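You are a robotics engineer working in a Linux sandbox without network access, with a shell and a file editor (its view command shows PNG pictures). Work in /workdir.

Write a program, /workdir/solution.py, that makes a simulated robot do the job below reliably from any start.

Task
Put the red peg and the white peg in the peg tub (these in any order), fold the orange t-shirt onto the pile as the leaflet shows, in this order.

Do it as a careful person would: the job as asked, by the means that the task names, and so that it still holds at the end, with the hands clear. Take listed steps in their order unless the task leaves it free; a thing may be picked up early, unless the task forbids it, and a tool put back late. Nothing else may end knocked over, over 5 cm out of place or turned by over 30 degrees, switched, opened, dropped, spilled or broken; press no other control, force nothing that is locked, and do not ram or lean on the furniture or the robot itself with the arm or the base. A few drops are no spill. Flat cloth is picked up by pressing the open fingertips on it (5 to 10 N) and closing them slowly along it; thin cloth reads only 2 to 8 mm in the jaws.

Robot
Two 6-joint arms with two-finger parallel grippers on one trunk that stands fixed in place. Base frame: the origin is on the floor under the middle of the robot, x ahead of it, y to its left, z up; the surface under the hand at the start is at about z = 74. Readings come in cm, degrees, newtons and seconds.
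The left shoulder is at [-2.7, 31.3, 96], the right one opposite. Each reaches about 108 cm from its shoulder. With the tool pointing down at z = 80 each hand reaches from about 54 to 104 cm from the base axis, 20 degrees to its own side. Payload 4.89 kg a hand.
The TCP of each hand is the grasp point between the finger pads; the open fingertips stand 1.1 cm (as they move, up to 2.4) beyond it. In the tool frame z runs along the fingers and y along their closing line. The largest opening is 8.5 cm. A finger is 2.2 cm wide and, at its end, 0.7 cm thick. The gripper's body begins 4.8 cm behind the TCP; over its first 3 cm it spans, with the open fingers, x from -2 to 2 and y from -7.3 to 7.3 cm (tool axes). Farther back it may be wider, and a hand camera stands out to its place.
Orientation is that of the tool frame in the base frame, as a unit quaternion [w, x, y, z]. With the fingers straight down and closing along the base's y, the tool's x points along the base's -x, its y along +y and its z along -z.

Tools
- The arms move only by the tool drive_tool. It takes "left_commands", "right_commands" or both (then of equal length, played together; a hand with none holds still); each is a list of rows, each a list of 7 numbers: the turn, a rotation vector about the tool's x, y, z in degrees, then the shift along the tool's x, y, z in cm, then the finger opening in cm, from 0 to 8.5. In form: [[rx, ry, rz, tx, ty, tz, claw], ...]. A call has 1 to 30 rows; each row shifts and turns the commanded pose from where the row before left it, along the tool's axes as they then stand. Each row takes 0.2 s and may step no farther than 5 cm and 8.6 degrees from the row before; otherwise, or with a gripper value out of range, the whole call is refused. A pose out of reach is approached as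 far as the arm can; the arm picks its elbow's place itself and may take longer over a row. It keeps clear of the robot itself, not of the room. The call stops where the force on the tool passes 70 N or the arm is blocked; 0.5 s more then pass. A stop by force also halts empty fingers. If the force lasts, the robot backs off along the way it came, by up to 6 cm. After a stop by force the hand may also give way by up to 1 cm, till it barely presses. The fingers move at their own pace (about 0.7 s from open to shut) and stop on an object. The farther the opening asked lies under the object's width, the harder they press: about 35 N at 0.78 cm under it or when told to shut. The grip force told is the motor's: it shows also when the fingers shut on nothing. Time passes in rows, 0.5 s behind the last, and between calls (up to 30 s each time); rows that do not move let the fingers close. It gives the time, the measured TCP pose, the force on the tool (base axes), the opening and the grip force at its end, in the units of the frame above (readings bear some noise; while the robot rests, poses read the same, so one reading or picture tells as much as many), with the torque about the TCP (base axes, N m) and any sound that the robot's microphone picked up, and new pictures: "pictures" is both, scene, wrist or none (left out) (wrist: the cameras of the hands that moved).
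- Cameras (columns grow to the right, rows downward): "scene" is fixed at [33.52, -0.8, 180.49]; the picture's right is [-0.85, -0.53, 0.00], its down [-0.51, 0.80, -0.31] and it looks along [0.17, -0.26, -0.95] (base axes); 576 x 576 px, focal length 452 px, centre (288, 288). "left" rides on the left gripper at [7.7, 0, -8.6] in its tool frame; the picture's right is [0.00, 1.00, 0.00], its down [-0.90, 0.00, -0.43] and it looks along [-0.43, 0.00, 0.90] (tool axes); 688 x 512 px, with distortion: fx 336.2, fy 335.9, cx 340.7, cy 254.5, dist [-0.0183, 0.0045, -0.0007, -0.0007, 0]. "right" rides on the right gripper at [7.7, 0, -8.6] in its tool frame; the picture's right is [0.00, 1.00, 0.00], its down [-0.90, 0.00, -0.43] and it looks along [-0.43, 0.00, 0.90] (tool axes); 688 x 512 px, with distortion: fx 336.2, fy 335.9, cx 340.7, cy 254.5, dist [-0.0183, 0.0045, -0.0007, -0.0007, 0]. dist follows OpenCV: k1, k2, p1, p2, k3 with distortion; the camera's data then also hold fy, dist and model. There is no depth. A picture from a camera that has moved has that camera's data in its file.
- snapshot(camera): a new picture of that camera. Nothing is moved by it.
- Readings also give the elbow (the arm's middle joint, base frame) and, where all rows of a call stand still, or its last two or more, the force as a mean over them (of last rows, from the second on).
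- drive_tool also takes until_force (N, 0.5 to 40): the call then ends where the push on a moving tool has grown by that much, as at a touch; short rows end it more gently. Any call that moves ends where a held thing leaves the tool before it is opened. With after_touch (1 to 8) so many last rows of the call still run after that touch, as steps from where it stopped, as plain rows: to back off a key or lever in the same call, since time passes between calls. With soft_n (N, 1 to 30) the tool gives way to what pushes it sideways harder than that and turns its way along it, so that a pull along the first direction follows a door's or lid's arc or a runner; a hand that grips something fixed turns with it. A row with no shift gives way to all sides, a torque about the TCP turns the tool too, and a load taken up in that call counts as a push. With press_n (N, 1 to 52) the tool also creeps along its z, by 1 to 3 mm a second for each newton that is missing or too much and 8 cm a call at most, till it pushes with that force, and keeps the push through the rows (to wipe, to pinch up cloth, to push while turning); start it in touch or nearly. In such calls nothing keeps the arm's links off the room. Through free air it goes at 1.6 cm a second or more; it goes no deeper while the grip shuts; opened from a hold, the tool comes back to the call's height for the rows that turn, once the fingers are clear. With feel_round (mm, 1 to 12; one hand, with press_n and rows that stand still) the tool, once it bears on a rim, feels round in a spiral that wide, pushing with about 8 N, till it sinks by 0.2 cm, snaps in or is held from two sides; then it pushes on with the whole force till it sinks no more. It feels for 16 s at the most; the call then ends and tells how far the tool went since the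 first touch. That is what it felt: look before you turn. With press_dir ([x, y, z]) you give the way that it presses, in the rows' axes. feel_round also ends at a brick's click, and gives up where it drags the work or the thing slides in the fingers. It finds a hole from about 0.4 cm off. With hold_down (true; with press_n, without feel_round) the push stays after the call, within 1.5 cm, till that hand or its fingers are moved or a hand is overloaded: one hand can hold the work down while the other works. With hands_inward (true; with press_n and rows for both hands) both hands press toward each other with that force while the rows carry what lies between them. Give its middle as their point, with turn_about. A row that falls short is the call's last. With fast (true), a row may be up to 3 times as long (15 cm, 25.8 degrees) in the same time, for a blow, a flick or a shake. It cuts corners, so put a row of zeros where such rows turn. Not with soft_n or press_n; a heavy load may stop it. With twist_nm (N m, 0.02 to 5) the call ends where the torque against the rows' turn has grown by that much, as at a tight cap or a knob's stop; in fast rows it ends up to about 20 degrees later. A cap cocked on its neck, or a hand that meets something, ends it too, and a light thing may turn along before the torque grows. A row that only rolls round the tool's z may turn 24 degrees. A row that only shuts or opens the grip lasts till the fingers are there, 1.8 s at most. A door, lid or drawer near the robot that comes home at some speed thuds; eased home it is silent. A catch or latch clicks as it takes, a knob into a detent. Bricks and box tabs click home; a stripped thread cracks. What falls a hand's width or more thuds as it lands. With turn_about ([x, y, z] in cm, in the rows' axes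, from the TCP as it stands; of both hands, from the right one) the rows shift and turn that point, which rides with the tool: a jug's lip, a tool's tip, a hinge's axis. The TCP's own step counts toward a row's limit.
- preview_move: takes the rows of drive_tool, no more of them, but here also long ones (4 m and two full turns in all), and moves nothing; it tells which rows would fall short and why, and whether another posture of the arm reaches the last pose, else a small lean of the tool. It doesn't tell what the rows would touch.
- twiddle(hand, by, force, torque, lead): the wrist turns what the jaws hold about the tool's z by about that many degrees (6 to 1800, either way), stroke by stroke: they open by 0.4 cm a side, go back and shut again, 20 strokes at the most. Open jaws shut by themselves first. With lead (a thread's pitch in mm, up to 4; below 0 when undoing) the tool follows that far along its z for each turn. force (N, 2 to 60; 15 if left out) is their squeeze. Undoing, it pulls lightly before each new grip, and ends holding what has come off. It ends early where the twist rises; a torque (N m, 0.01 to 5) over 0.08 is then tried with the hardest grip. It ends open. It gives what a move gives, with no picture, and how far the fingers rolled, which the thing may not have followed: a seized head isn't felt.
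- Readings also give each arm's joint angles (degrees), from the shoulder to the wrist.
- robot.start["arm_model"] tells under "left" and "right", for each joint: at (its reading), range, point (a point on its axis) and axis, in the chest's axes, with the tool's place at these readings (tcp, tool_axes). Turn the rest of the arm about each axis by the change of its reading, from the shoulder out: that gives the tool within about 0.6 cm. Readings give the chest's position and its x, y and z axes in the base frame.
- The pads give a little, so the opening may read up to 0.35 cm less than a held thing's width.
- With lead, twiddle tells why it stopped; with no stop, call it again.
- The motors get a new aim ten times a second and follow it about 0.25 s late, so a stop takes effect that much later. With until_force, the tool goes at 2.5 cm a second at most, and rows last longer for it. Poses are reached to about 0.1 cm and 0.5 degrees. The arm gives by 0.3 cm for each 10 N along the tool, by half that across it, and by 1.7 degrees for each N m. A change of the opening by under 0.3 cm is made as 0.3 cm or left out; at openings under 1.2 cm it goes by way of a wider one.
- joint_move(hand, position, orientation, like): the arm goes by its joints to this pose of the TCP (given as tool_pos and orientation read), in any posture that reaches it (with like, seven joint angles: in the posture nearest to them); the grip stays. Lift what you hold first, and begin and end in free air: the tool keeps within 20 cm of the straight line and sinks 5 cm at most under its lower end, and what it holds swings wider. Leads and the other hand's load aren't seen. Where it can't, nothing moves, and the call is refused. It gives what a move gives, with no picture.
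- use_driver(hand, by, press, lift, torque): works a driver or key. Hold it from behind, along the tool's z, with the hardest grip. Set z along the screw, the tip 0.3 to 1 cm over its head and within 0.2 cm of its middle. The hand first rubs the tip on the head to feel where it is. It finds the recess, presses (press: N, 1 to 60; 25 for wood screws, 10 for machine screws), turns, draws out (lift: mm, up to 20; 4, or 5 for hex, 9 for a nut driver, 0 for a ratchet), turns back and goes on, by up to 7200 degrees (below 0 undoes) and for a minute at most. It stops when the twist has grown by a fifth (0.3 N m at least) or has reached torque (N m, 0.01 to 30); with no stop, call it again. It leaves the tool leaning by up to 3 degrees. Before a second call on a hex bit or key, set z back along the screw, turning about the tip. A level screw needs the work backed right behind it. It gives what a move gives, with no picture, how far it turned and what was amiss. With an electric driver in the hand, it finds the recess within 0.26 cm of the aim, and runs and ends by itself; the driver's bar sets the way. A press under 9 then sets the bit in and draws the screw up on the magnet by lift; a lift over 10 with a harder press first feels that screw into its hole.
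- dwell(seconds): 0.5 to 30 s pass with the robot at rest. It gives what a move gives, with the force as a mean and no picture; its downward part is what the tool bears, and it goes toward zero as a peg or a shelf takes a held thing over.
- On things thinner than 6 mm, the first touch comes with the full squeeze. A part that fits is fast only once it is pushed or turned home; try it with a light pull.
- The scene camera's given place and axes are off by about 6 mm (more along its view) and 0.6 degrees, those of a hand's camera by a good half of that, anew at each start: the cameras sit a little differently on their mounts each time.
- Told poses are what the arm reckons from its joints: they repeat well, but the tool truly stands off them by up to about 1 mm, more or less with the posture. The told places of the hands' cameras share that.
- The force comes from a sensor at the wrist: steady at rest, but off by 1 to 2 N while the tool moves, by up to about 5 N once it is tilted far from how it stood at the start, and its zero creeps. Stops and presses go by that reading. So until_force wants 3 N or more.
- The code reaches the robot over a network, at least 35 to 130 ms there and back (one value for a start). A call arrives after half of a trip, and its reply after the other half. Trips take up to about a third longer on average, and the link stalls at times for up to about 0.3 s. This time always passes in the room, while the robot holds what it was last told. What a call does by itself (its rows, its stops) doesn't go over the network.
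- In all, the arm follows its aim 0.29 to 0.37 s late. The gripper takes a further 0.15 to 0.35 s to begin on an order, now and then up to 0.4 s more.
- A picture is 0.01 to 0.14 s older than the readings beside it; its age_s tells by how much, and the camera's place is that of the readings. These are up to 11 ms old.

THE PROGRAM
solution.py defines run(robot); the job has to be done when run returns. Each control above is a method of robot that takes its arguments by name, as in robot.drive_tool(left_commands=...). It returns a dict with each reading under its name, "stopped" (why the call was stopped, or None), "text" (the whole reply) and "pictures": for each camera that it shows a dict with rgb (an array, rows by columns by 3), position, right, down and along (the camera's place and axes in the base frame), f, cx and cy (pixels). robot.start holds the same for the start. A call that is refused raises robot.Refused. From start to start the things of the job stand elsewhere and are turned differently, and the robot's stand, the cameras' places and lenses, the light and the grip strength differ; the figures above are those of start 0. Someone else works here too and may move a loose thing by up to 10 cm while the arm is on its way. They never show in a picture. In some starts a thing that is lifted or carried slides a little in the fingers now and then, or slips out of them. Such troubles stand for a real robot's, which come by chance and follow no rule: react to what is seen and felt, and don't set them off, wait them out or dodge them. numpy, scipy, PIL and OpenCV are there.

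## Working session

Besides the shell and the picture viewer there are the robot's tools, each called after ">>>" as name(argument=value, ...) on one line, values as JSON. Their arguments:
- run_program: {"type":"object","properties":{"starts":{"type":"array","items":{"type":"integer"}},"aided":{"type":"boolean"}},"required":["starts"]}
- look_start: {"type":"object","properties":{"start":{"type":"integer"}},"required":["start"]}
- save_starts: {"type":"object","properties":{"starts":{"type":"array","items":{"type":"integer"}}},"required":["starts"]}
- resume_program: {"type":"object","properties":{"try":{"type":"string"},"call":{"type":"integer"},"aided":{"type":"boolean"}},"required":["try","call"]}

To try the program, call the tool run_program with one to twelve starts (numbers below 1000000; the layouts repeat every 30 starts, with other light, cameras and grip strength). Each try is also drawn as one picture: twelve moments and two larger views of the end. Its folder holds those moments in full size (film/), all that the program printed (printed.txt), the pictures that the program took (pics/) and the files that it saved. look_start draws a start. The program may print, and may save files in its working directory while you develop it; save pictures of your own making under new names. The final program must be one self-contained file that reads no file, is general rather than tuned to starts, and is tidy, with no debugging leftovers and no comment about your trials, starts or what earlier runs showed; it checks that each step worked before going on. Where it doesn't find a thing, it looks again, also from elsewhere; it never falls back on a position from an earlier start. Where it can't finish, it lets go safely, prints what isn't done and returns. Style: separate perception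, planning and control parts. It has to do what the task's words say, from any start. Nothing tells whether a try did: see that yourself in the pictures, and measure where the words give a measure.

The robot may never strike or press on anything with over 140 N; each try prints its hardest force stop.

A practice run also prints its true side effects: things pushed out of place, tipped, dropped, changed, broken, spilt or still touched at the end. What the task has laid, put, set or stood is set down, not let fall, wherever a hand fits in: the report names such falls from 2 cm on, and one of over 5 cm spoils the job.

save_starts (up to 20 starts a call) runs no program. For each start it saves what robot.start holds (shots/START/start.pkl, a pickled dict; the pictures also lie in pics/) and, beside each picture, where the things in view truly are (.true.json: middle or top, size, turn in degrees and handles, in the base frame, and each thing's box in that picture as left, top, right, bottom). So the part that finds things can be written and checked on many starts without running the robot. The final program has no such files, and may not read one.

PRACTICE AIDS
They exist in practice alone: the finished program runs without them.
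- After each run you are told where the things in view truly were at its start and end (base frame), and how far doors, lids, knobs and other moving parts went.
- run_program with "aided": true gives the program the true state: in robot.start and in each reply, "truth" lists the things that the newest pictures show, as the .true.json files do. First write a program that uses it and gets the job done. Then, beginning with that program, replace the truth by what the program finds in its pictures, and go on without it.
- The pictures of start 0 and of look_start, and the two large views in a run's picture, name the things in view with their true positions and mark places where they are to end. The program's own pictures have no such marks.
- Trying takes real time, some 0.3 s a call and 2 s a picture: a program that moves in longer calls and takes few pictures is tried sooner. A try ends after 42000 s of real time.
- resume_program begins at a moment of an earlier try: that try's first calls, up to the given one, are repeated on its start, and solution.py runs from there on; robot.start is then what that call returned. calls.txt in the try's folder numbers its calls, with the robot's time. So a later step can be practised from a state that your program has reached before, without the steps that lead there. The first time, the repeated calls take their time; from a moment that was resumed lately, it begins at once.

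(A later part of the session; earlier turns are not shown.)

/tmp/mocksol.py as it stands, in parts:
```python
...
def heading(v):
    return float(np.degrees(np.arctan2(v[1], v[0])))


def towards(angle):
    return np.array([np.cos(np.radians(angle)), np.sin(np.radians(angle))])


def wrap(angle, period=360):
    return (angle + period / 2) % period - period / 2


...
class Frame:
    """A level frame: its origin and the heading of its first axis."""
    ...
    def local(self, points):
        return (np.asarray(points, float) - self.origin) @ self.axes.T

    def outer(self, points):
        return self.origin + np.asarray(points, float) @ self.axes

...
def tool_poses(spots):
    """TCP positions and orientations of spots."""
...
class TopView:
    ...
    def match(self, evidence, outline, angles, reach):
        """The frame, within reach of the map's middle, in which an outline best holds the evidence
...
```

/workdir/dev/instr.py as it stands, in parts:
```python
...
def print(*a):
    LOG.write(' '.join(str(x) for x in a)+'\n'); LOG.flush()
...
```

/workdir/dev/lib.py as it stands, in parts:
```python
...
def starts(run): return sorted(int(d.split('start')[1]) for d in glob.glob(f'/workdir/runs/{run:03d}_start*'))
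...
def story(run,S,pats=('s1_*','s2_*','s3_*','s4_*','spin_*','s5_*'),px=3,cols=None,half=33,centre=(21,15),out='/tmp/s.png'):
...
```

View /tmp/s.png

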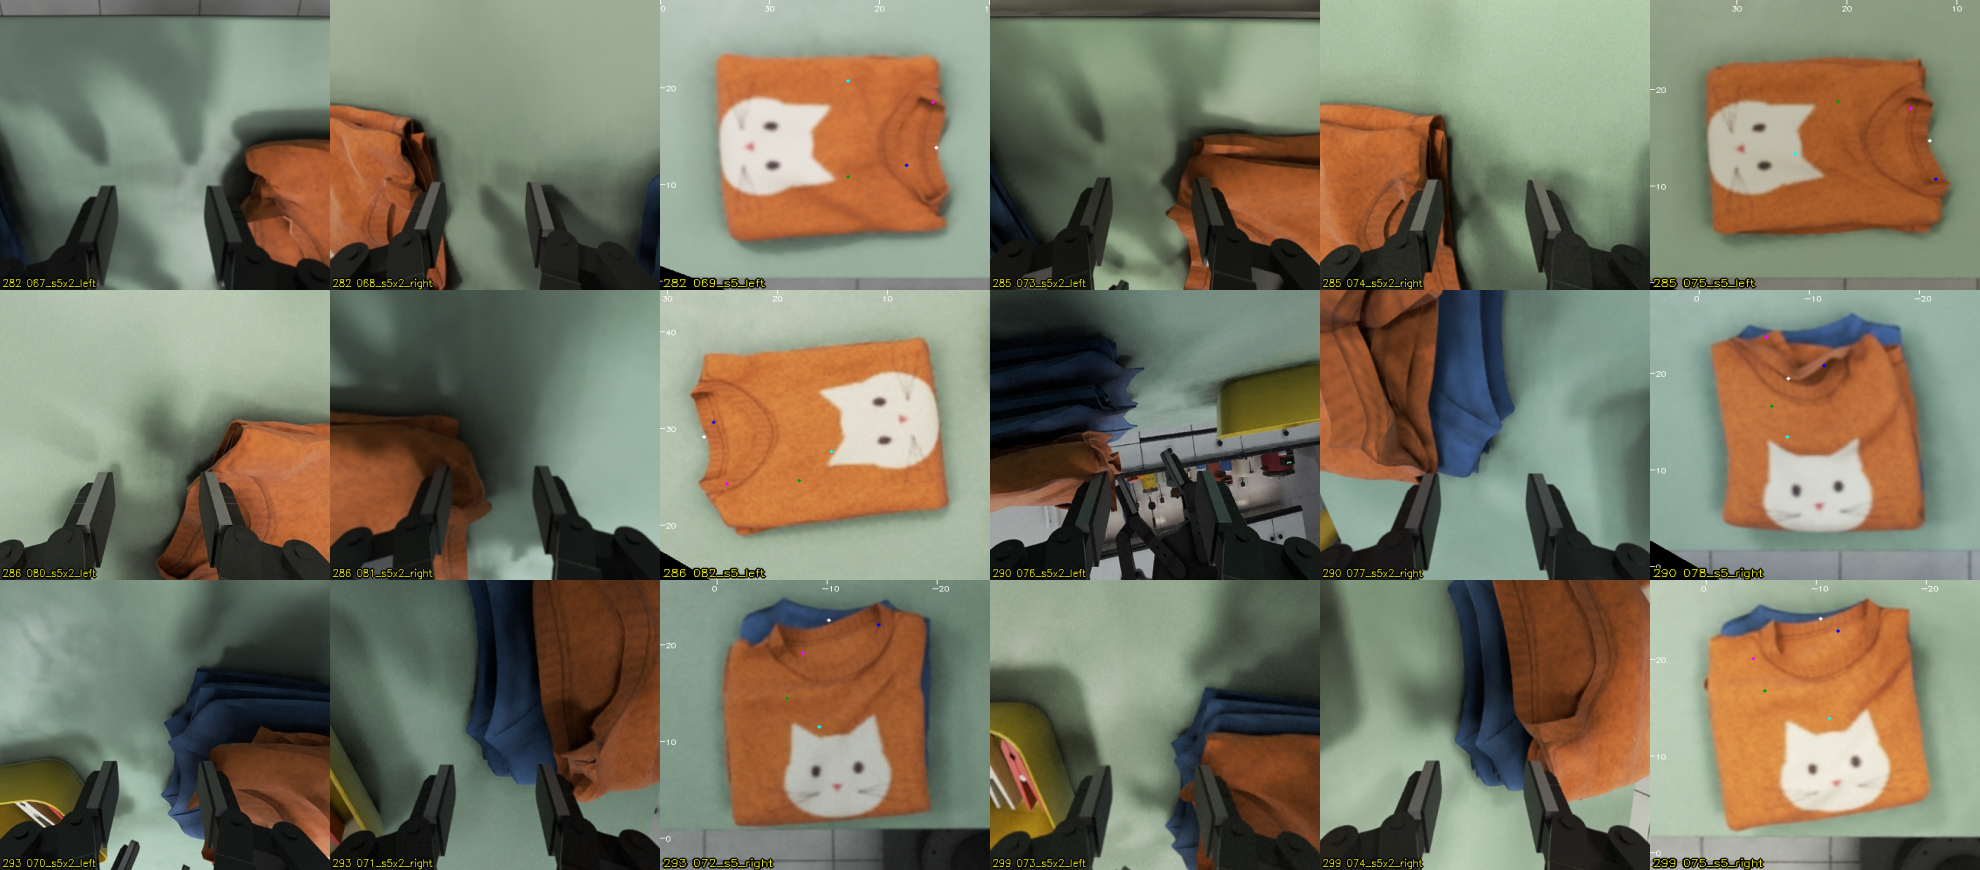

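```bash
cd /workdir; grep -v "picture\|plan s5" runs/018_start289/log.txt | sed -n '/MEAS s5/,$p' | cut -c1-330 | head -34; head -c 1500 runs/018_start289/calls.txt; ls runs/018_start289 | grep -v pkl; ls runs/018_start289/pics | head -5; ls runs/018_start289/film
```

```text
MEAS s5 up False floor 0.0 at [17.0, 23.1] -2.8 off goal [1.7, -1.1] -1.6 len 23.6 tips [[23.4, 6.0], [23.2, -6.2]] 
     left [9.5, 9.5, 9.7, 9.7, 9.7, 8.5] 
     right [-9.3, -9.6, -9.8, -9.8, -9.6, -8.0]
  t=341.7 real=4955 n=26   l:[25.8, 28.8, 7.5, 87.0, -16.6, -11.3] w=8.52 F=[-0.7, -0.3, 0.4] r:[25.3, 16.6, 7.8, 87.0, -15.1, 21.1] w=8.12 F=[-0.7, -0.3, 0.1]
  t=343.0 real=4959 n=3   l:[25.8, 28.6, 1.6, 87.0, -16.7, -11.4] w=8.52 F=[-0.6, -0.3, 0.7] r:[25.2, 16.5, 1.6, 87.3, -14.9, 20.5] w=8.12 F=[-1.2, -0.2, -0.1]
   truth s5x0 {'centre': [15.7, 23.1, 1.3], 'corners': [[27.4, 32.0, 0.6], [6.3, 32.4, 1.4], [5.5, 14.8, 0.3], [26.8, 14.2, 0.8]], 'top_z': 78.4, 'own_corners': [[24.3, 19.3, 1.6], [24.9, 26.0, 1.4], [17.5, 21.1, 1.3], [17.1, 24.2, 0.8]], 'lies_open': 0.29, 'neck': [27.8, 22.6, 0.4]}
   truth s5x0 {'centre': [15.7, 23.1, 1.3], 'corners': [[27.4, 32.0, 0.6], [6.3, 32.4, 1.4], [5.5, 14.8, 0.3], [26.8, 14.2, 0.8]], 'top_z': 78.4, 'own_corners': [[24.3, 19.3, 1.6], [24.9, 26.0, 1.4], [17.5, 21.1, 1.3], [17.1, 24.2, 0.8]], 'lies_open': 0.29, 'neck': [27.8, 22.6, 0.4]}
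  t=354.5 real=5493 n=23 {'press_n': 12}  l:[21.5, 28.8, 0.3, 87.6, -16.9, -11.5] w=0.85 F=[-1.1, -0.3, 25.3] r:[21.0, 17.1, 0.3, 87.4, -14.7, 20.9] w=1.16 F=[-3.3, -0.8, 33.3]
   truth s5x1 {'centre': [14.7, 23.1, 1.2], 'corners': [[24.0, 31.5, 2.3], [5.4, 32.3, 1.3], [4.9, 14.7, 0.3], [21.4, 13.8, 0.1]], 'top_z': 78.3, 'own_corners': [[21.5, 19.2, 2.2], [22.4, 26.8, 2.7], [16.6, 21.0, 1.3], [16.2, 24.2, 0.7]], 'lies_open': 0.24, 'neck': [22.6, 22.8, 0.5]}
   truth s5x1 {'centre': [14.7, 23.1, 1.2], 'corners': [[24.0, 31.5, 2.3], [5.4, 32.3, 1.3], [4.9, 14.7, 0.3], [21.4, 13.8, 0.1]], 'top_z': 78.3, 'own_corners': [[21.5, 19.2, 2.2], [22.3, 26.8, 2.7], [16.6, 21.0, 1.3], [16.2, 24.2, 0.7]], 'lies_open': 0.24, 'neck': [22.6, 22.8, 0.5]}
   truth s5 {'centre': [14.7, 23.1, 1.2], 'corners': [[24.0, 31.5, 2.3], [5.4, 32.3, 1.3], [4.9, 14.7, 0.3], [21.4, 13.8, 0.1]], 'top_z': 78.3, 'own_corners': [[21.5, 19.2, 2.2], [22.3, 26.8, 2.7], [16.6, 21.0, 1.3], [16.2, 24.2, 0.7]], 'lies_open': 0.24, 'neck': [22.5, 22.8, 0.5]}
   LEFT BEHIND 0.0
   truth s5 {'centre': [14.7, 23.1, 1.2], 'corners': [[24.0, 31.5, 2.3], [5.4, 32.3, 1.3], [4.9, 14.7, 0.3], [21.5, 13.9, 0.1]], 'top_z': 78.3, 'own_corners': [[21.5, 19.2, 2.2], [22.3, 26.8, 2.7], [16.6, 21.0, 1.3], [16.2, 24.2, 0.7]], 'lies_open': 0.24, 'neck': [22.5, 22.8, 0.5]}
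   LEFT BEHIND 0.0
  t=361.8 real=6234 n=30   l:[7.8, -7.1, 22.3, -50.3, -15.8, 10.5] w=0.72 F=[-0.5, 1.9, -0.8] r:[0.3, 2.2, 22.2, -50.5, 15.7, 9.3] w=0.68 F=[0.5, 0.0, -0.1]
  t=365.0 real=6503 n=8   l:[1.6, -15.8, 22.2, -89.8, -13.9, 12.6] w=0.72 F=[0.3, 1.9, -0.1] r:[1.8, -3.7, 22.2, -89.5, 32.4, -3.3] w=0.68 F=[-0.4, -0.8, -0.4]
  t=367.6 real=6745 n=9   l:[19.8, -15.9, 6.0, -89.4, -16.9, 8.9] w=0.72 F=[-1.2, 2.2, 1.5] r:[19.8, -3.5, 6.0, -89.5, 30.9, -11.6] w=0.68 F=[-1.1, -1.9, 0.8]
  t=369.1 real=6901 n=2   l:[19.8, -15.8, 6.0, -89.4, -16.9, 8.9] w=2.52 F=[0.4, 0.2, 0.5] r:[19.8, -3.5, 6.0, -89.5, 30.9, -11.6] w=2.48 F=[0.9, 0.3, 0.5]
  t=371.1 real=7053 n=6   l:[27.7, -15.8, 6.1, -89.8, -17.4, 7.5] w=4.64 F=[-0.2, -0.4, 0.2] r:[27.5, -3.6, 6.2, -89.7, 29.6, -14.5] w=4.6 F=[-0.6, 0.3, 0.3]
   truth s5x2 {'centre': [18.0, -7.0, 5.3], 'corners': [[31.3, -2.2, 4.6], [12.9, 5.3, 4.5], [5.4, -11.6, 5.1], [23.3, -19.3, 5.1]], 'top_z': 81.9, 'own_corners': [[28.0, -7.7, 5.2], [25.3, -14.4, 5.3], [21.3, -6.6, 5.0], [17.5, -8.3, 6.0]], 'lies_open': 0.27, 'neck': [23.9, -9.0, 6.2]}
   truth s5x2 {'centre': [18.0, -7.0, 5.3], 'corners': [[31.3, -2.2, 4.6], [12.9, 5.3, 4.5], [5.4, -11.6, 5.1], [23.3, -19.3, 5.1]], 'top_z': 82.0, 'own_corners': [[28.0, -7.7, 5.2], [25.3, -14.4, 5.3], [21.3, -6.6, 5.0], [17.5, -8.3, 6.0]], 'lies_open': 0.27, 'neck': [23.9, -9.0, 6.2]}
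  t=372.5 real=7160 n=2   l:[27.7, -15.8, 6.1, -89.8, -17.4, 7.5] w=4.64 F=[-0.4, -0.1, 0.6] r:[27.5, -3.5, 6.2, -89.8, 29.7, -14.5] w=4.6 F=[-0.7, 0.8, 0.1]
  t=373.6 real=7237 n=2   l:[27.7, -15.8, 13.2, -89.6, -17.2, 7.5] w=4.64 F=[-0.1, 0.3, 0.0] r:[27.5, -3.6, 13.1, -89.7, 29.8, -14.6] w=4.6 F=[0.4, 0.0, -1.4]
  t=381.3 real=7294 n=30   l:[24.4, 58.7, 33.0, 16.7, -0.1, 0.2] w=4.64 F=[-0.3, 0.2, 0.2] r:[19.6, -10.5, 33.0, 21.7, 0.2, -0.2] w=8.52 F=[-0.6, 0.0, -1.0]
  t=384.1 real=7305 n=6   l:[20.1, 81.7, 38.3, 39.7, -0.2, -0.2] w=4.64 F=[-0.7, 0.0, 0.0] r:[19.3, -6.7, 38.3, 36.5, -8.2, -6.0] w=8.52 F=[-0.8, 0.1, -0.3]
   truth s5 {'centre': [18.0, -7.0, 5.3], 'corners': [[31.3, -2.2, 4.7], [12.8, 5.3, 4.4], [5.4, -11.6, 5.0], [23.3, -19.3, 5.1]], 'top_z': 82.3, 'own_corners': [[28.0, -7.7, 5.2], [25.3, -14.5, 5.2], [21.2, -6.6, 5.1], [17.5, -8.3, 6.0]], 'lies_open': 0.28, 'neck': [28.0, -10.3, 4.9]}
MEAS s5 up True floor 4.2 at [18.4, -7.2] -23.0 off goal [3.4, 2.6] -23.4 len 20.9 tips [[20.4, 6.0], [20.6, -6.2]] misfit 5.3 ['its size is not that of the pile', 'its edges are off those of the pile', 'it is not square'] 
     left [9.3, 9.4, 9.5, 9.5, 9.6] 
     right [-9.2, -9.4, -9.5, -9.5, -9.7]
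   plan s6 2.5 cost 5.5 pen 0 {'l': [27.2, -4.5, -23.0], 'r': [22.5, -15.7, -23.0]} to [15.0, -9.8, 0.4] 0.5s
   plan s6 2.5 cost 5.5 pen 0 {'l': [27.2, -4.5, -23.0], 'r': [22.5, -15.7, -23.0]} to [15.0, -9.8, 0.4] 0.5s
  t=391.7 real=7337 n=23   l:[27.5, -4.2, 10.6, -112.7, -7.0, -1.3] w=8.12 F=[-0.2, 0.0, 0.1] r:[22.5, -15.7, 11.1, 66.8, -3.8, 5.7] w=8.52 F=[-0.2, 0.0, -0.5]
  t=392.8 real=7357 n=2   l:[27.1, -4.4, 5.0, -113.1, -7.2, -1.2] w=8.12 F=[-0.5, 0.5, 0.7] r:[22.4, -15.6, 5.0, 67.1, -4.1, 6.2] w=8.52 F=[-0.3, 0.3, 0.2]
   truth s6x0 {'centre': [18.0, -7.0, 5.3], 'corners': [[31.3, -2.2, 4.7], [12.8, 5.3, 4.4], [5.4, -11.6, 5.0], [23.3, -19.3, 5.1]], 'top_z': 82.3, 'own_corners': [[28.0, -7.7, 5.2], [25.3, -14.5, 5.2], [21.2, -6.6, 5.1], [17.5, -8.3, 6.0]], 'lies_open': 0.28, 'neck': [28.0, -10.3, 4.9]}
1 0.3 s preview_move
2 3.5 s drive_tool
3 3.7 s snapshot
4 4.1 s preview_move
5 8.7 s drive_tool
6 8.8 s snapshot
7 9.1 s preview_move
8 11.1 s drive_tool
9 11.2 s snapshot
10 11.4 s preview_move
11 13.4 s drive_tool
12 13.6 s snapshot
13 13.8 s preview_move
14 16.5 s drive_tool
15 16.7 s snapshot
16 16.9 s preview_move
17 18.8 s drive_tool
18 19.0 s snapshot
19 21.5 s preview_move
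20 26.9 s drive_tool
21 30.5 s drive_tool
22 30.7 s snapshot
23 31.9 s drive_tool
24 33.0 s drive_tool
25 33.4 s preview_move
26 39.7 s drive_tool
27 39.8 s snapshot
28 40.0 s preview_move
29 43.1 s drive_tool
30 43.2 s snapshot
31 45.1 s preview_move
32 50.6 s drive_tool
33 54.1 s drive_tool
34 54.2 s snapshot
35 56.2 s drive_tool
36 58.4 s drive_tool
37 58.5 s snapshot
38 62.0 s drive_tool
39 63.4 s drive_tool
40 64.6 s drive_tool
41 65.0 s preview_move
42 70.6 s drive_tool
43 70.7 s snapshot
44 70.9 s preview_move
45 73.7 s drive_tool
46 73.8 s snapshot
47 75.2 s preview_move
48 80.6 s drive_tool
49 84.3 s drive_tool
50 84.5 s snapshot
51 86.5 s drive_tool
52 88.2 s drive_tool
53 88.3 s snapshot
54 91.8 s drive_tool
55 93.4 s drive_tool
56 94.5 s drive_tool
57 94.9 s preview_move
58 101.4 s drive_tool
59 101.5 s snapshot
60 101.7 s preview_move
61 104.5 s drive_tool
62 104.7 s snapshot
63 104.9 s preview_move
64 108.9 s drive_tool
65 109.0 s snapshot
66 109.3 s preview_move
67 114.3 s drive_tool
68 114.4 s snapshot
69 115.4 s preview_move
70 119.2 s drive_tool
71 120.9 s drive_tool
72 121.1 s sncalls.txt
film
film.png
log.txt
pics
printed.txt
solution.py
000_left.json
000_left.png
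000_right.json
000_right.png
000_scene.json
00_0s.png
01_19s.png
02_40s.png
03_62s.png
04_86s.png
05_115s.png
06_150s.png
07_178s.png
08_212s.png
09_276s.png
10_355s.png
11_422s.png
```

```bash
cd /workdir; cat > /tmp/b6.py <<'EOF'
from lib import *
story(18,[288,295,283,289],pats=('s2_*','s3_*','s4_*','s5_*','s6_*'),px=4,cols=8,half=31,centre=(20,12))
EOF
dev/py /tmp/b6.py; grep -hE -A2 '^(MEAS s[34]|STRIP|NECK)|plan s3' runs/018_start288/log.txt | grep -v "t=\|picture\|--" | cut -c1-220
```

```text
NECK [1.4, 25.1] -0.2 turn -0.1
   plan s3 2.5 cost 11.2 pen 0 {'r': [32.0, 4.1, 269.8], 'l': [4.0, 9.9, 269.8]} to [22.9, 10.9, -0.2] 3.7s
MEAS s3 [-0.6, 10.8] 3.7 len 42.8 
     left [15.7, 15.6, 15.8, 15.7, 15.7, 15.6, 19.5, 22.5, 22.9, 17.2] 
     right [-9.6, -10.2, -10.3, -10.3, -10.4, -10.5, -10.5, -11.0, -11.4, -11.5]
NECK [-0.6, 10.8] 3.3 turn -0.4
   plan s3 2.5 cost 86.9 pen 69 {'l': [27.2, 33.9, 93.3]} to [20.8, 12.0, 3.3] 1.9s
STRIP 19.4
MEAS s3 [0.2, 11.8] 1.9 len 42.2 
     left [9.2, 9.0, 8.9, 8.8, 8.6, 8.5, 8.3, 8.6, 8.5, 8.3] 
     right [-9.7, -10.2, -10.3, -10.1, -10.2, -10.3, -10.5, -11.0, -11.4, -11.3]
MEAS s4 [0.2, 11.5] 0.3 len 42.0 
     left [9.5, 9.5, 9.5, 9.7, 9.4, 9.4, 9.4, 9.8, 9.7, 9.7] 
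     right [-9.3, -9.7, -9.5, -9.3, -9.2, -9.4, -9.4, -9.8, -10.1, -9.9]
MEAS s4 [-3.1, 10.9] -2.6 len 22.6 
     left [9.7, 10.1, 10.1, 10.1, 10.1] 
     right [-10.1, -9.7, -10.1, -10.1, -10.0]
```

View /tmp/s.png

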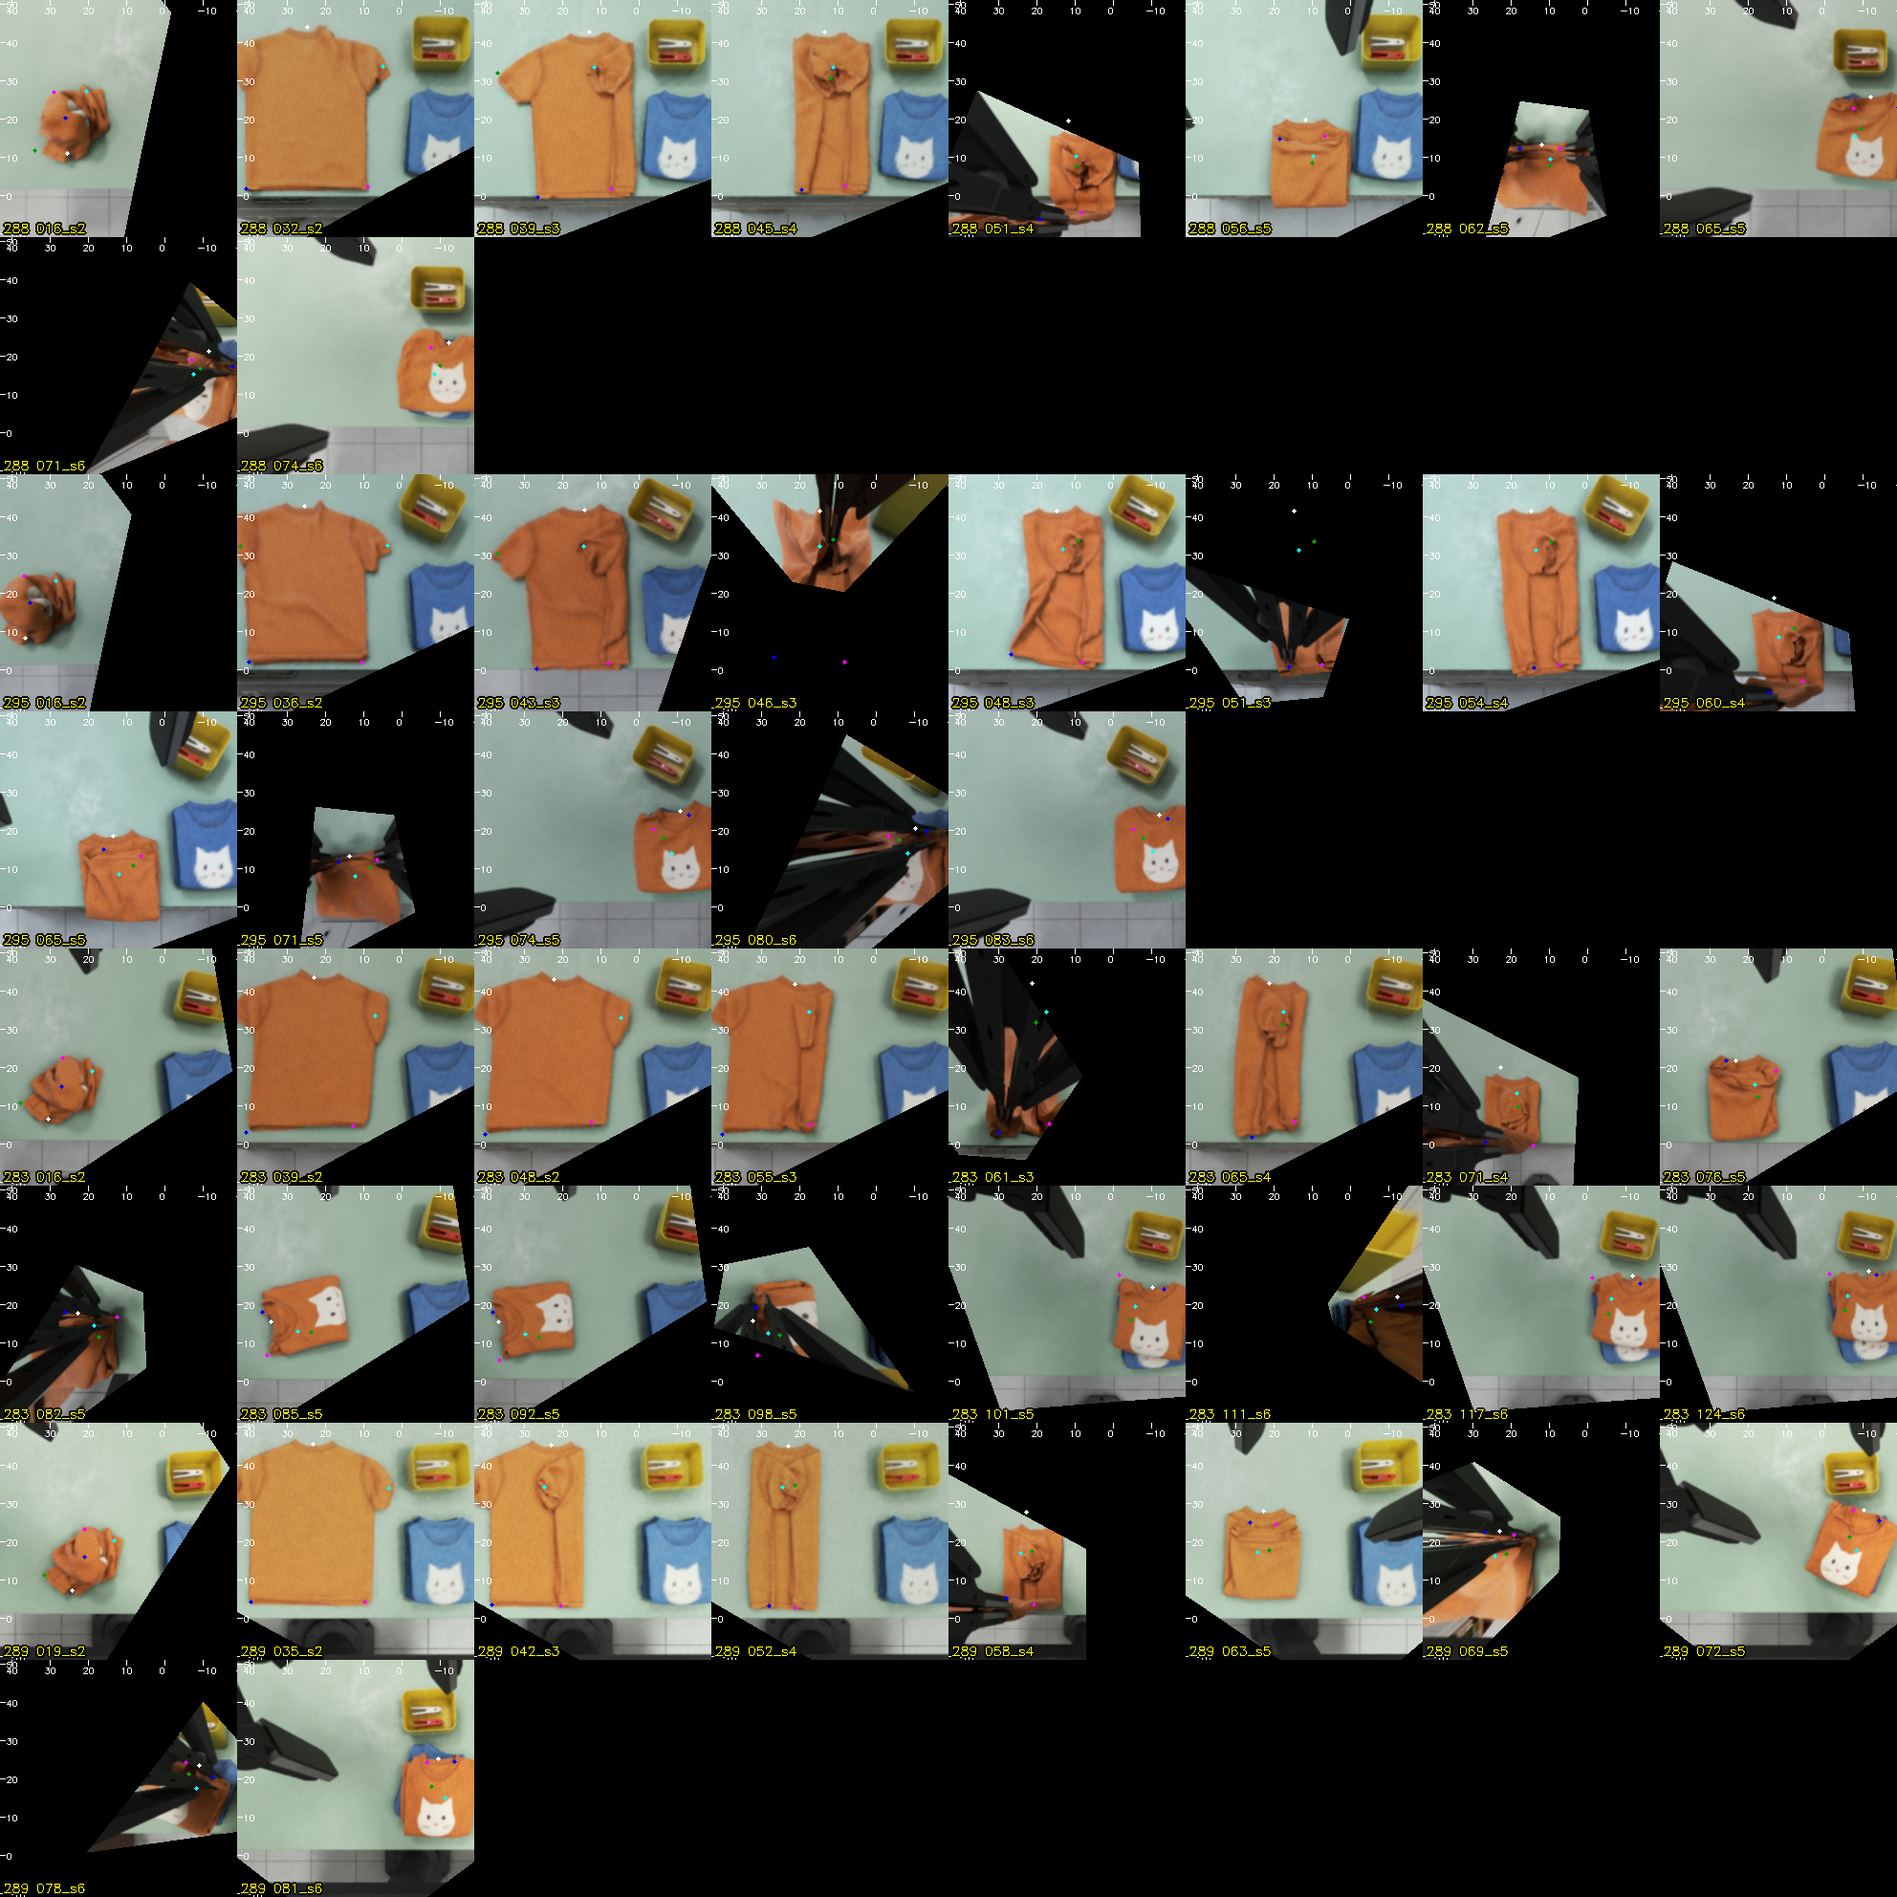

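```bash
cd /workdir; cat > /tmp/b7.py <<'EOF'
from lib import *
import re
rows=[]
for run in (16,17,18):
  for s in starts(run):
    L=[l for l in open(f'/workdir/runs/{run:03d}_start{s}/log.txt').read().splitlines()]
    idx=[i for i,l in enumerate(L) if re.match(r'MEAS s[56]',l)]
    for i,j in zip(idx,idx[1:]):
        seg=L[i:j]
        if any('fingers' in l for l in seg): continue
        plans=[l for l in seg if re.match(r'   plan s[56].*cost',l)]
        to=eval(re.search(r' to (\[.*?\])',plans[-1])[1]); G=Frame(np.array(to[:2]),to[2])
        ts=[k for k,l in enumerate(seg) if l.startswith('  t=')]
        kx=[k for k,l in enumerate(seg) if re.search(r's[56]x2',l)]
        if not kx: continue
        last=[k for k in ts if k<kx[0]]
        P=lambda k:{h:(np.array(eval(v)),float(w),eval(F)) for h,v,w,F in re.findall(r'([lr]):(\[.*?\]) w=([-\d.]+) F=(\[.*?\])',seg[k])}
        wipe,opn,lay=P(last[-1]),P(last[-2]),P(last[-3])
        if len(wipe)<2: continue
        m0=re.search(r'up (\w+) floor ([\d.]+).*len ([\d.]+) tips (\[\[.*?\]\])',L[i]); m=re.search(r'up (\w+) floor ([\d.]+) at (\[.*?\]) ([-\d.]+) .*len ([\d.]+) tips (\[\[.*?\]\])',L[j])
        floor=float(m[2]); O=Frame(np.array(eval(m[3])),float(m[4])); ln=float(m[5]); tips=np.array(eval(m[6]))
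        out=[]
        for h in sorted(wipe,key=lambda h:-G.local(wipe[h][0][:2])[1]):
            sp,w,F=wipe[h]; tcp,turn=tool_poses(sp); y=turn[0][:,1]; y=y*np.sign(y[:2]@towards(G.angle))
            inner=sp[2]-floor-y[2]*w/2; outer=sp[2]-floor+y[2]*w/2
            side=int(G.local(sp[:2])[1]<0); st=6.1*(1-2*side)
            tip=G.local(O.outer([tips[side][0]-ln/2,tips[side][1]]))[0]; fold=G.local(O.outer([-ln/2,st]))[0]
            lp=G.local(lay[h][0][:2])[0]; ln_=Frame(0,G.angle).local(sp[4:]); skew=wrap(heading(y)-G.angle)
            out.append(f'{h} lean {ln_[0]:4.0f},{ln_[1]:4.0f} skew {skew:3.0f} in {inner:3.1f} out {outer:3.1f} F {opn[h][2][2]:4.1f}/{F[2]:4.1f} flap {tip-lp:4.1f} body {lp-fold:4.1f}')
        flip=m0[1]!=m[1]
        print(run,s,'flip' if flip else 'keep',f'{float(m0[2]):.0f}>{floor:.0f}',f'P {m0[3]}>{ln} turn {wrap(O.angle-G.angle):5.1f} |',' | '.join(out))
EOF
dev/py /tmp/b7.py
```

```text
16 243 flip 0>4 P 23.0>22.6 turn  -1.2 | r lean  -21, -20 skew  -4 in 2.7 out 1.9 F  0.5/ 1.0 flap  1.8 body 20.5 | l lean   11,  -2 skew   0 in 1.5 out 1.9 F  0.3/-0.2 flap  4.7 body 16.5
16 245 flip 0>0 P 22.3>20.8 turn  13.1 | r lean   -4, -16 skew -88 in 0.5 out 0.7 F -0.1/10.0 flap 11.2 body  8.9 | l lean    4, -16 skew -89 in 0.5 out 0.7 F  0.8/15.0 flap 23.1 body -3.0
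16 248 flip 0>0 P 23.6>22.2 turn  -4.0 | r lean  -22,  -2 skew  -0 in 2.5 out 1.5 F  1.3/ 0.6 flap  5.0 body 16.3 | l lean   -0,  -0 skew  -0 in 1.9 out 1.9 F  1.2/ 0.3 flap  4.7 body 17.3
16 248 keep 0>4 P 22.2>22.4 turn   0.9 | l lean  -11,  -3 skew  -0 in 2.3 out 1.9 F  0.8/ 1.0 flap  6.0 body 16.2 | r lean   -7,   8 skew   0 in 2.2 out 1.8 F  0.2/ 0.2 flap  5.2 body 16.7
16 249 flip 0>4 P 22.7>21.7 turn   3.4 | r lean  -25, -15 skew  -3 in 2.5 out 1.5 F -0.7/-0.4 flap  4.4 body 15.9 | l lean    6,   9 skew  -1 in 1.9 out 2.1 F -0.7/-1.0 flap  6.4 body 15.2
16 254 flip 0>0 P 23.1>21.1 turn   4.0 | r lean  -21,  -5 skew  -1 in 2.5 out 1.5 F  0.4/ 0.1 flap  4.0 body 15.9 | l lean    0,   0 skew   0 in 1.9 out 1.9 F  0.2/-0.8 flap  5.7 body 15.2
16 256 flip 0>4 P 22.4>21.1 turn  -1.1 | r lean   20, -10 skew   2 in 1.6 out 2.4 F -0.3/-0.7 flap  5.7 body 15.3 | l lean  -17,   9 skew   1 in 2.4 out 1.6 F -0.5/-0.7 flap  4.9 body 15.4
16 258 flip 0>4 P 22.3>20.5 turn  -4.3 | r lean  -22,  -6 skew  -1 in 2.5 out 1.5 F -1.0/-1.5 flap  4.7 body 15.5 | l lean    8,  20 skew  -1 in 1.8 out 2.2 F  2.0/ 2.0 flap  3.6 body 16.4
16 260 flip 0>0 P 23.7>22.2 turn  -7.9 | r lean    0,  -0 skew  -0 in 2.0 out 2.0 F  0.4/ 0.0 flap  6.9 body 15.0 | l lean  -22,   4 skew   1 in 2.5 out 1.5 F  0.5/ 0.0 flap  4.7 body 16.7
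16 262 flip 0>0 P 22.4>20.6 turn   3.1 | r lean  -12, -14 skew  -2 in 2.3 out 1.7 F -0.8/-0.3 flap  9.2 body 11.2 | l lean    6,  10 skew  -0 in 1.9 out 2.1 F -0.1/ 0.2 flap  9.4 body 10.5
16 267 flip 0>0 P 22.8>21.9 turn   5.6 | r lean  -17,   9 skew   1 in 2.3 out 1.5 F  0.3/ 0.1 flap  3.3 body 16.8 | l lean    7,   8 skew  -0 in 1.8 out 2.2 F -0.8/-1.0 flap  6.2 body 15.5
17 270 flip 0>0 P 23.8>23.4 turn  10.2 | r lean  -12, -15 skew  -2 in 2.5 out 1.5 F  0.2/ 0.0 flap  5.0 body 18.0 | l lean    5,  10 skew  -0 in 1.7 out 2.1 F -0.1/ 0.2 flap  6.2 body 16.0
17 270 keep 0>4 P 23.4>28.1 turn  51.6 | l lean   -2, -19 skew  -0 in 2.2 out 2.0 F -0.1/-0.4 flap -2.1 body 18.9 | r lean  -19,  -3 skew  -1 in 2.7 out 1.3 F  0.6/-0.2 flap  5.5 body  9.5
17 272 flip 0>4 P 22.1>20.5 turn  -0.5 | r lean  -11,  -0 skew  -0 in 2.3 out 1.5 F  0.5/ 0.3 flap  5.3 body 14.3 | l lean   21,  19 skew   6 in 1.1 out 2.9 F  1.1/ 0.8 flap  6.0 body 14.3
17 273 flip 0>4 P 21.2>22.0 turn   0.7 | r lean  -16, -10 skew  -1 in 2.5 out 1.3 F  0.7/-0.4 flap  6.3 body 15.4 | l lean   18,   7 skew  -1 in 1.1 out 2.5 F  0.4/ 0.4 flap  6.7 body 15.2
17 274 flip 0>0 P 22.6>21.5 turn  -0.3 | r lean   -5, -10 skew  -1 in 2.2 out 1.8 F  0.6/ 0.9 flap  5.6 body 15.7 | l lean   -3,  11 skew   0 in 2.0 out 1.8 F -0.2/-0.1 flap  5.5 body 15.8
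17 274 keep 0>4 P 21.5>22.1 turn   0.7 | l lean   -5, -10 skew  -0 in 2.2 out 1.8 F  0.3/ 0.1 flap  4.6 body 16.9 | r lean  -11,  -0 skew  -0 in 2.3 out 1.5 F -0.3/-0.7 flap  5.1 body 16.8
17 276 flip 0>0 P 24.0>22.3 turn   1.0 | r lean   -4, -10 skew  -0 in 2.3 out 1.9 F  1.0/ 0.5 flap  3.1 body 17.9 | l lean   -3,  11 skew   0 in 2.2 out 2.0 F  0.6/ 0.6 flap  4.5 body 17.6
17 276 keep 0>4 P 22.3>21.7 turn   1.2 | l lean   -5, -10 skew  -1 in 2.2 out 1.8 F  0.6/ 1.0 flap  4.3 body 17.2 | r lean  -11,  -1 skew  -0 in 2.5 out 1.7 F -0.2/-0.2 flap  4.5 body 17.0
17 277 flip 0>4 P 21.6>21.5 turn   2.6 | r lean  -26, -13 skew  -3 in 3.0 out 1.0 F  2.0/ 2.2 flap  5.4 body 16.0 | l lean    6,   9 skew  -0 in 1.8 out 2.2 F  1.0/ 0.8 flap  5.4 body 15.5
17 278 flip 0>0 P 22.4>19.8 turn  -1.8 | r lean    6,  -9 skew   0 in 1.7 out 2.3 F  1.3/ 0.9 flap  4.3 body 15.2 | l lean   -5,  10 skew   0 in 2.2 out 1.8 F  0.3/-0.1 flap  3.7 body 15.6
17 278 keep 0>4 P 19.8>20.3 turn  -5.0 | l lean   -3, -10 skew  -0 in 2.1 out 1.9 F  0.5/ 0.4 flap  5.7 body 13.8 | r lean  -11,  -2 skew  -0 in 2.5 out 1.7 F  0.6/-0.1 flap  4.9 body 15.0
17 279 flip 0>4 P 22.8>20.9 turn  -1.2 | r lean  -25, -15 skew  -4 in 2.9 out 0.9 F  0.1/ 0.1 flap  4.4 body 15.5 | l lean    5,  10 skew  -0 in 1.8 out 2.2 F  0.7/ 0.1 flap  5.1 body 15.7
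17 280 flip 0>0 P 22.9>20.6 turn   4.7 | r lean  -28,   9 skew   3 in 3.1 out 0.9 F  0.2/-0.3 flap  4.9 body 14.2 | l lean    6,   9 skew  -0 in 1.9 out 2.3 F  1.1/-0.1 flap  7.1 body 13.2
17 280 keep 0>4 P 20.6>19.9 turn   1.1 | l lean    9,  -7 skew   1 in 1.5 out 2.3 F  0.7/ 1.5 flap  5.4 body 13.8 | r lean   -7,   9 skew   1 in 2.3 out 1.7 F  0.7/ 0.4 flap  6.3 body 13.5
17 281 flip 0>4 P 22.9>21.6 turn   4.3 | r lean  -26, -14 skew  -4 in 3.0 out 1.0 F  0.5/ 1.0 flap  4.8 body 16.1 | l lean    6,   9 skew  -0 in 1.7 out 2.1 F  0.3/ 0.1 flap  6.0 body 15.3
18 282 flip 0>0 P 23.9>20.6 turn   1.3 | r lean  -22,  -2 skew  -0 in 2.9 out 1.1 F -0.1/ 0.0 flap  3.4 body 16.8 | l lean   -0,  -0 skew   0 in 2.1 out 2.1 F  0.6/ 0.5 flap  3.9 body 16.5
18 282 keep 0>4 P 20.6>20.3 turn  -2.7 | l lean  -10,  -4 skew  -1 in 2.3 out 1.5 F  0.5/ 0.3 flap  6.7 body 13.3 | r lean  -18,   5 skew   1 in 2.6 out 1.2 F -0.1/-0.6 flap  6.1 body 14.0
18 283 flip 0>0 P 21.6>21.3 turn  -1.8 | r lean   -0,  -0 skew  -0 in 2.0 out 2.0 F  0.7/-0.5 flap  6.2 body 14.9 | l lean  -22,   3 skew   1 in 2.7 out 1.1 F  1.8/ 1.3 flap  5.0 body 15.3
18 283 keep 0>4 P 20.0>19.5 turn -10.5 | l lean   22, -25 skew   5 in 1.1 out 2.7 F  2.4/ 2.8 flap  9.9 body  8.9 | r lean  -11,   1 skew  -0 in 2.3 out 1.5 F  0.3/ 0.2 flap  8.1 body 11.1
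18 285 flip 0>0 P 22.3>21.8 turn   1.0 | r lean  -17,   8 skew   1 in 2.7 out 1.3 F  0.5/ 0.2 flap  5.2 body 15.1 | l lean    6,   9 skew  -1 in 1.8 out 2.2 F  0.0/-0.1 flap  6.8 body 14.8
18 285 keep 0>4 P 21.8>21.2 turn  -3.4 | l lean   -2, -11 skew   0 in 2.1 out 1.9 F -0.2/-0.8 flap  7.1 body 13.6 | r lean  -11,  -1 skew  -0 in 2.5 out 1.7 F  0.6/-0.3 flap  6.6 body 14.4
18 286 flip 0>0 P 23.2>22.3 turn  -8.3 | r lean    7,  -8 skew   1 in 1.8 out 2.4 F  0.2/ 0.0 flap  7.8 body 14.0 | l lean   -5,  10 skew   0 in 2.2 out 1.8 F  0.5/ 0.0 flap  5.8 body 15.8
18 286 keep 0>4 P 22.3>21.6 turn  -4.2 | l lean   -4, -10 skew  -0 in 2.2 out 1.8 F  0.0/ 0.2 flap  6.8 body 14.2 | r lean   -8,   7 skew   0 in 2.3 out 1.7 F -0.2/-0.5 flap  6.2 body 15.1
18 288 flip 0>4 P 22.5>23.4 turn  -5.9 | r lean  -21,  -5 skew  -1 in 2.9 out 1.3 F -0.5/-0.3 flap  5.5 body 14.7 | l lean    8,  20 skew  -1 in 1.7 out 2.3 F  0.7/ 0.0 flap  7.1 body 15.9
18 288 keep 4>4 P 23.4>21.0 turn   0.1 | l lean    0,  -0 skew  -0 in 2.0 out 2.0 F -0.2/-0.3 flap  8.4 body 12.4 | r lean   -7,   8 skew   1 in 2.3 out 1.7 F -0.1/-0.1 flap  8.1 body 12.5
18 289 flip 0>4 P 23.6>20.9 turn -23.4 | r lean   29, -15 skew   4 in 0.9 out 3.1 F  0.5/ 0.3 flap 10.1 body  8.6 | l lean  -17,   8 skew   1 in 2.6 out 1.2 F  0.5/ 0.2 flap  5.5 body 13.4
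18 289 keep 4>4 P 20.9>21.5 turn  -4.9 | l lean  -11,  -2 skew  -0 in 2.4 out 1.6 F  0.7/ 0.4 flap  7.5 body 13.5 | r lean   -9,   7 skew   1 in 2.4 out 1.6 F -0.5/-0.6 flap  6.6 body 14.6
18 290 keep 0>0 P 23.6>22.9 turn  -2.6 | l lean    0,   0 skew   0 in 1.9 out 1.9 F  0.5/ 0.0 flap  5.9 body 16.8 | r lean  -14,  12 skew   2 in 2.6 out 1.4 F -1.1/-1.3 flap  4.3 body 17.3
18 290 flip 0>4 P 22.9>20.8 turn  -2.0 | l lean   10, -60 skew   5 in 1.8 out 2.4 F  0.2/ 0.2 flap  6.2 body 14.3 | r lean  -20,  -9 skew  -2 in 2.8 out 1.2 F  0.0/-0.1 flap  4.9 body 14.7
18 291 flip 0>0 P 23.3>21.1 turn   9.2 | r lean  -22,  20 skew   4 in 2.8 out 1.2 F  0.1/-1.0 flap  5.1 body 15.2 | l lean    7,   9 skew   0 in 1.7 out 2.3 F -0.3/ 0.5 flap  7.3 body 13.2
18 291 keep 0>4 P 21.2>20.6 turn  -7.5 | l lean    9,  -7 skew   1 in 1.6 out 2.2 F  0.1/-0.2 flap  9.7 body 10.5 | r lean   -7,   8 skew   1 in 2.2 out 1.6 F  0.0/-0.4 flap  7.7 body 12.2
18 291 keep 4>4 P 20.6>18.8 turn  -1.3 | l lean    7, -17 skew   1 in 1.7 out 2.3 F  0.5/ 0.4 flap  5.1 body 13.1 | r lean  -11,  -2 skew  -0 in 2.4 out 1.6 F  0.3/ 0.4 flap  5.3 body 13.4
18 293 flip 0>4 P 22.9>22.1 turn   1.7 | r lean  -21,  -6 skew  -1 in 2.7 out 1.1 F -0.1/-0.2 flap  3.3 body 16.7 | l lean    2,  19 skew  -1 in 1.8 out 2.0 F  0.3/-0.2 flap  5.9 body 16.1
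18 295 flip 0>4 P 23.3>23.3 turn  -1.0 | r lean  -16, -10 skew  -1 in 2.6 out 1.4 F  0.8/ 0.6 flap  5.0 body 16.2 | l lean   17,   8 skew   9 in 1.3 out 2.7 F -0.5/-0.4 flap  6.7 body 16.4
18 295 keep 4>4 P 23.3>22.0 turn  -0.8 | l lean   11,   0 skew -10 in 1.6 out 2.4 F  0.5/-0.4 flap  7.0 body 14.8 | r lean   -5,  10 skew   0 in 2.2 out 1.8 F  0.4/ 0.5 flap  6.8 body 15.0
18 299 flip 0>4 P 23.5>22.0 turn   2.9 | r lean  -27, -12 skew  -3 in 3.0 out 1.0 F  0.6/-0.3 flap  4.0 body 16.3 | l lean    7,   8 skew  -1 in 1.7 out 2.3 F -0.3/-0.3 flap  6.3 body 15.5
```

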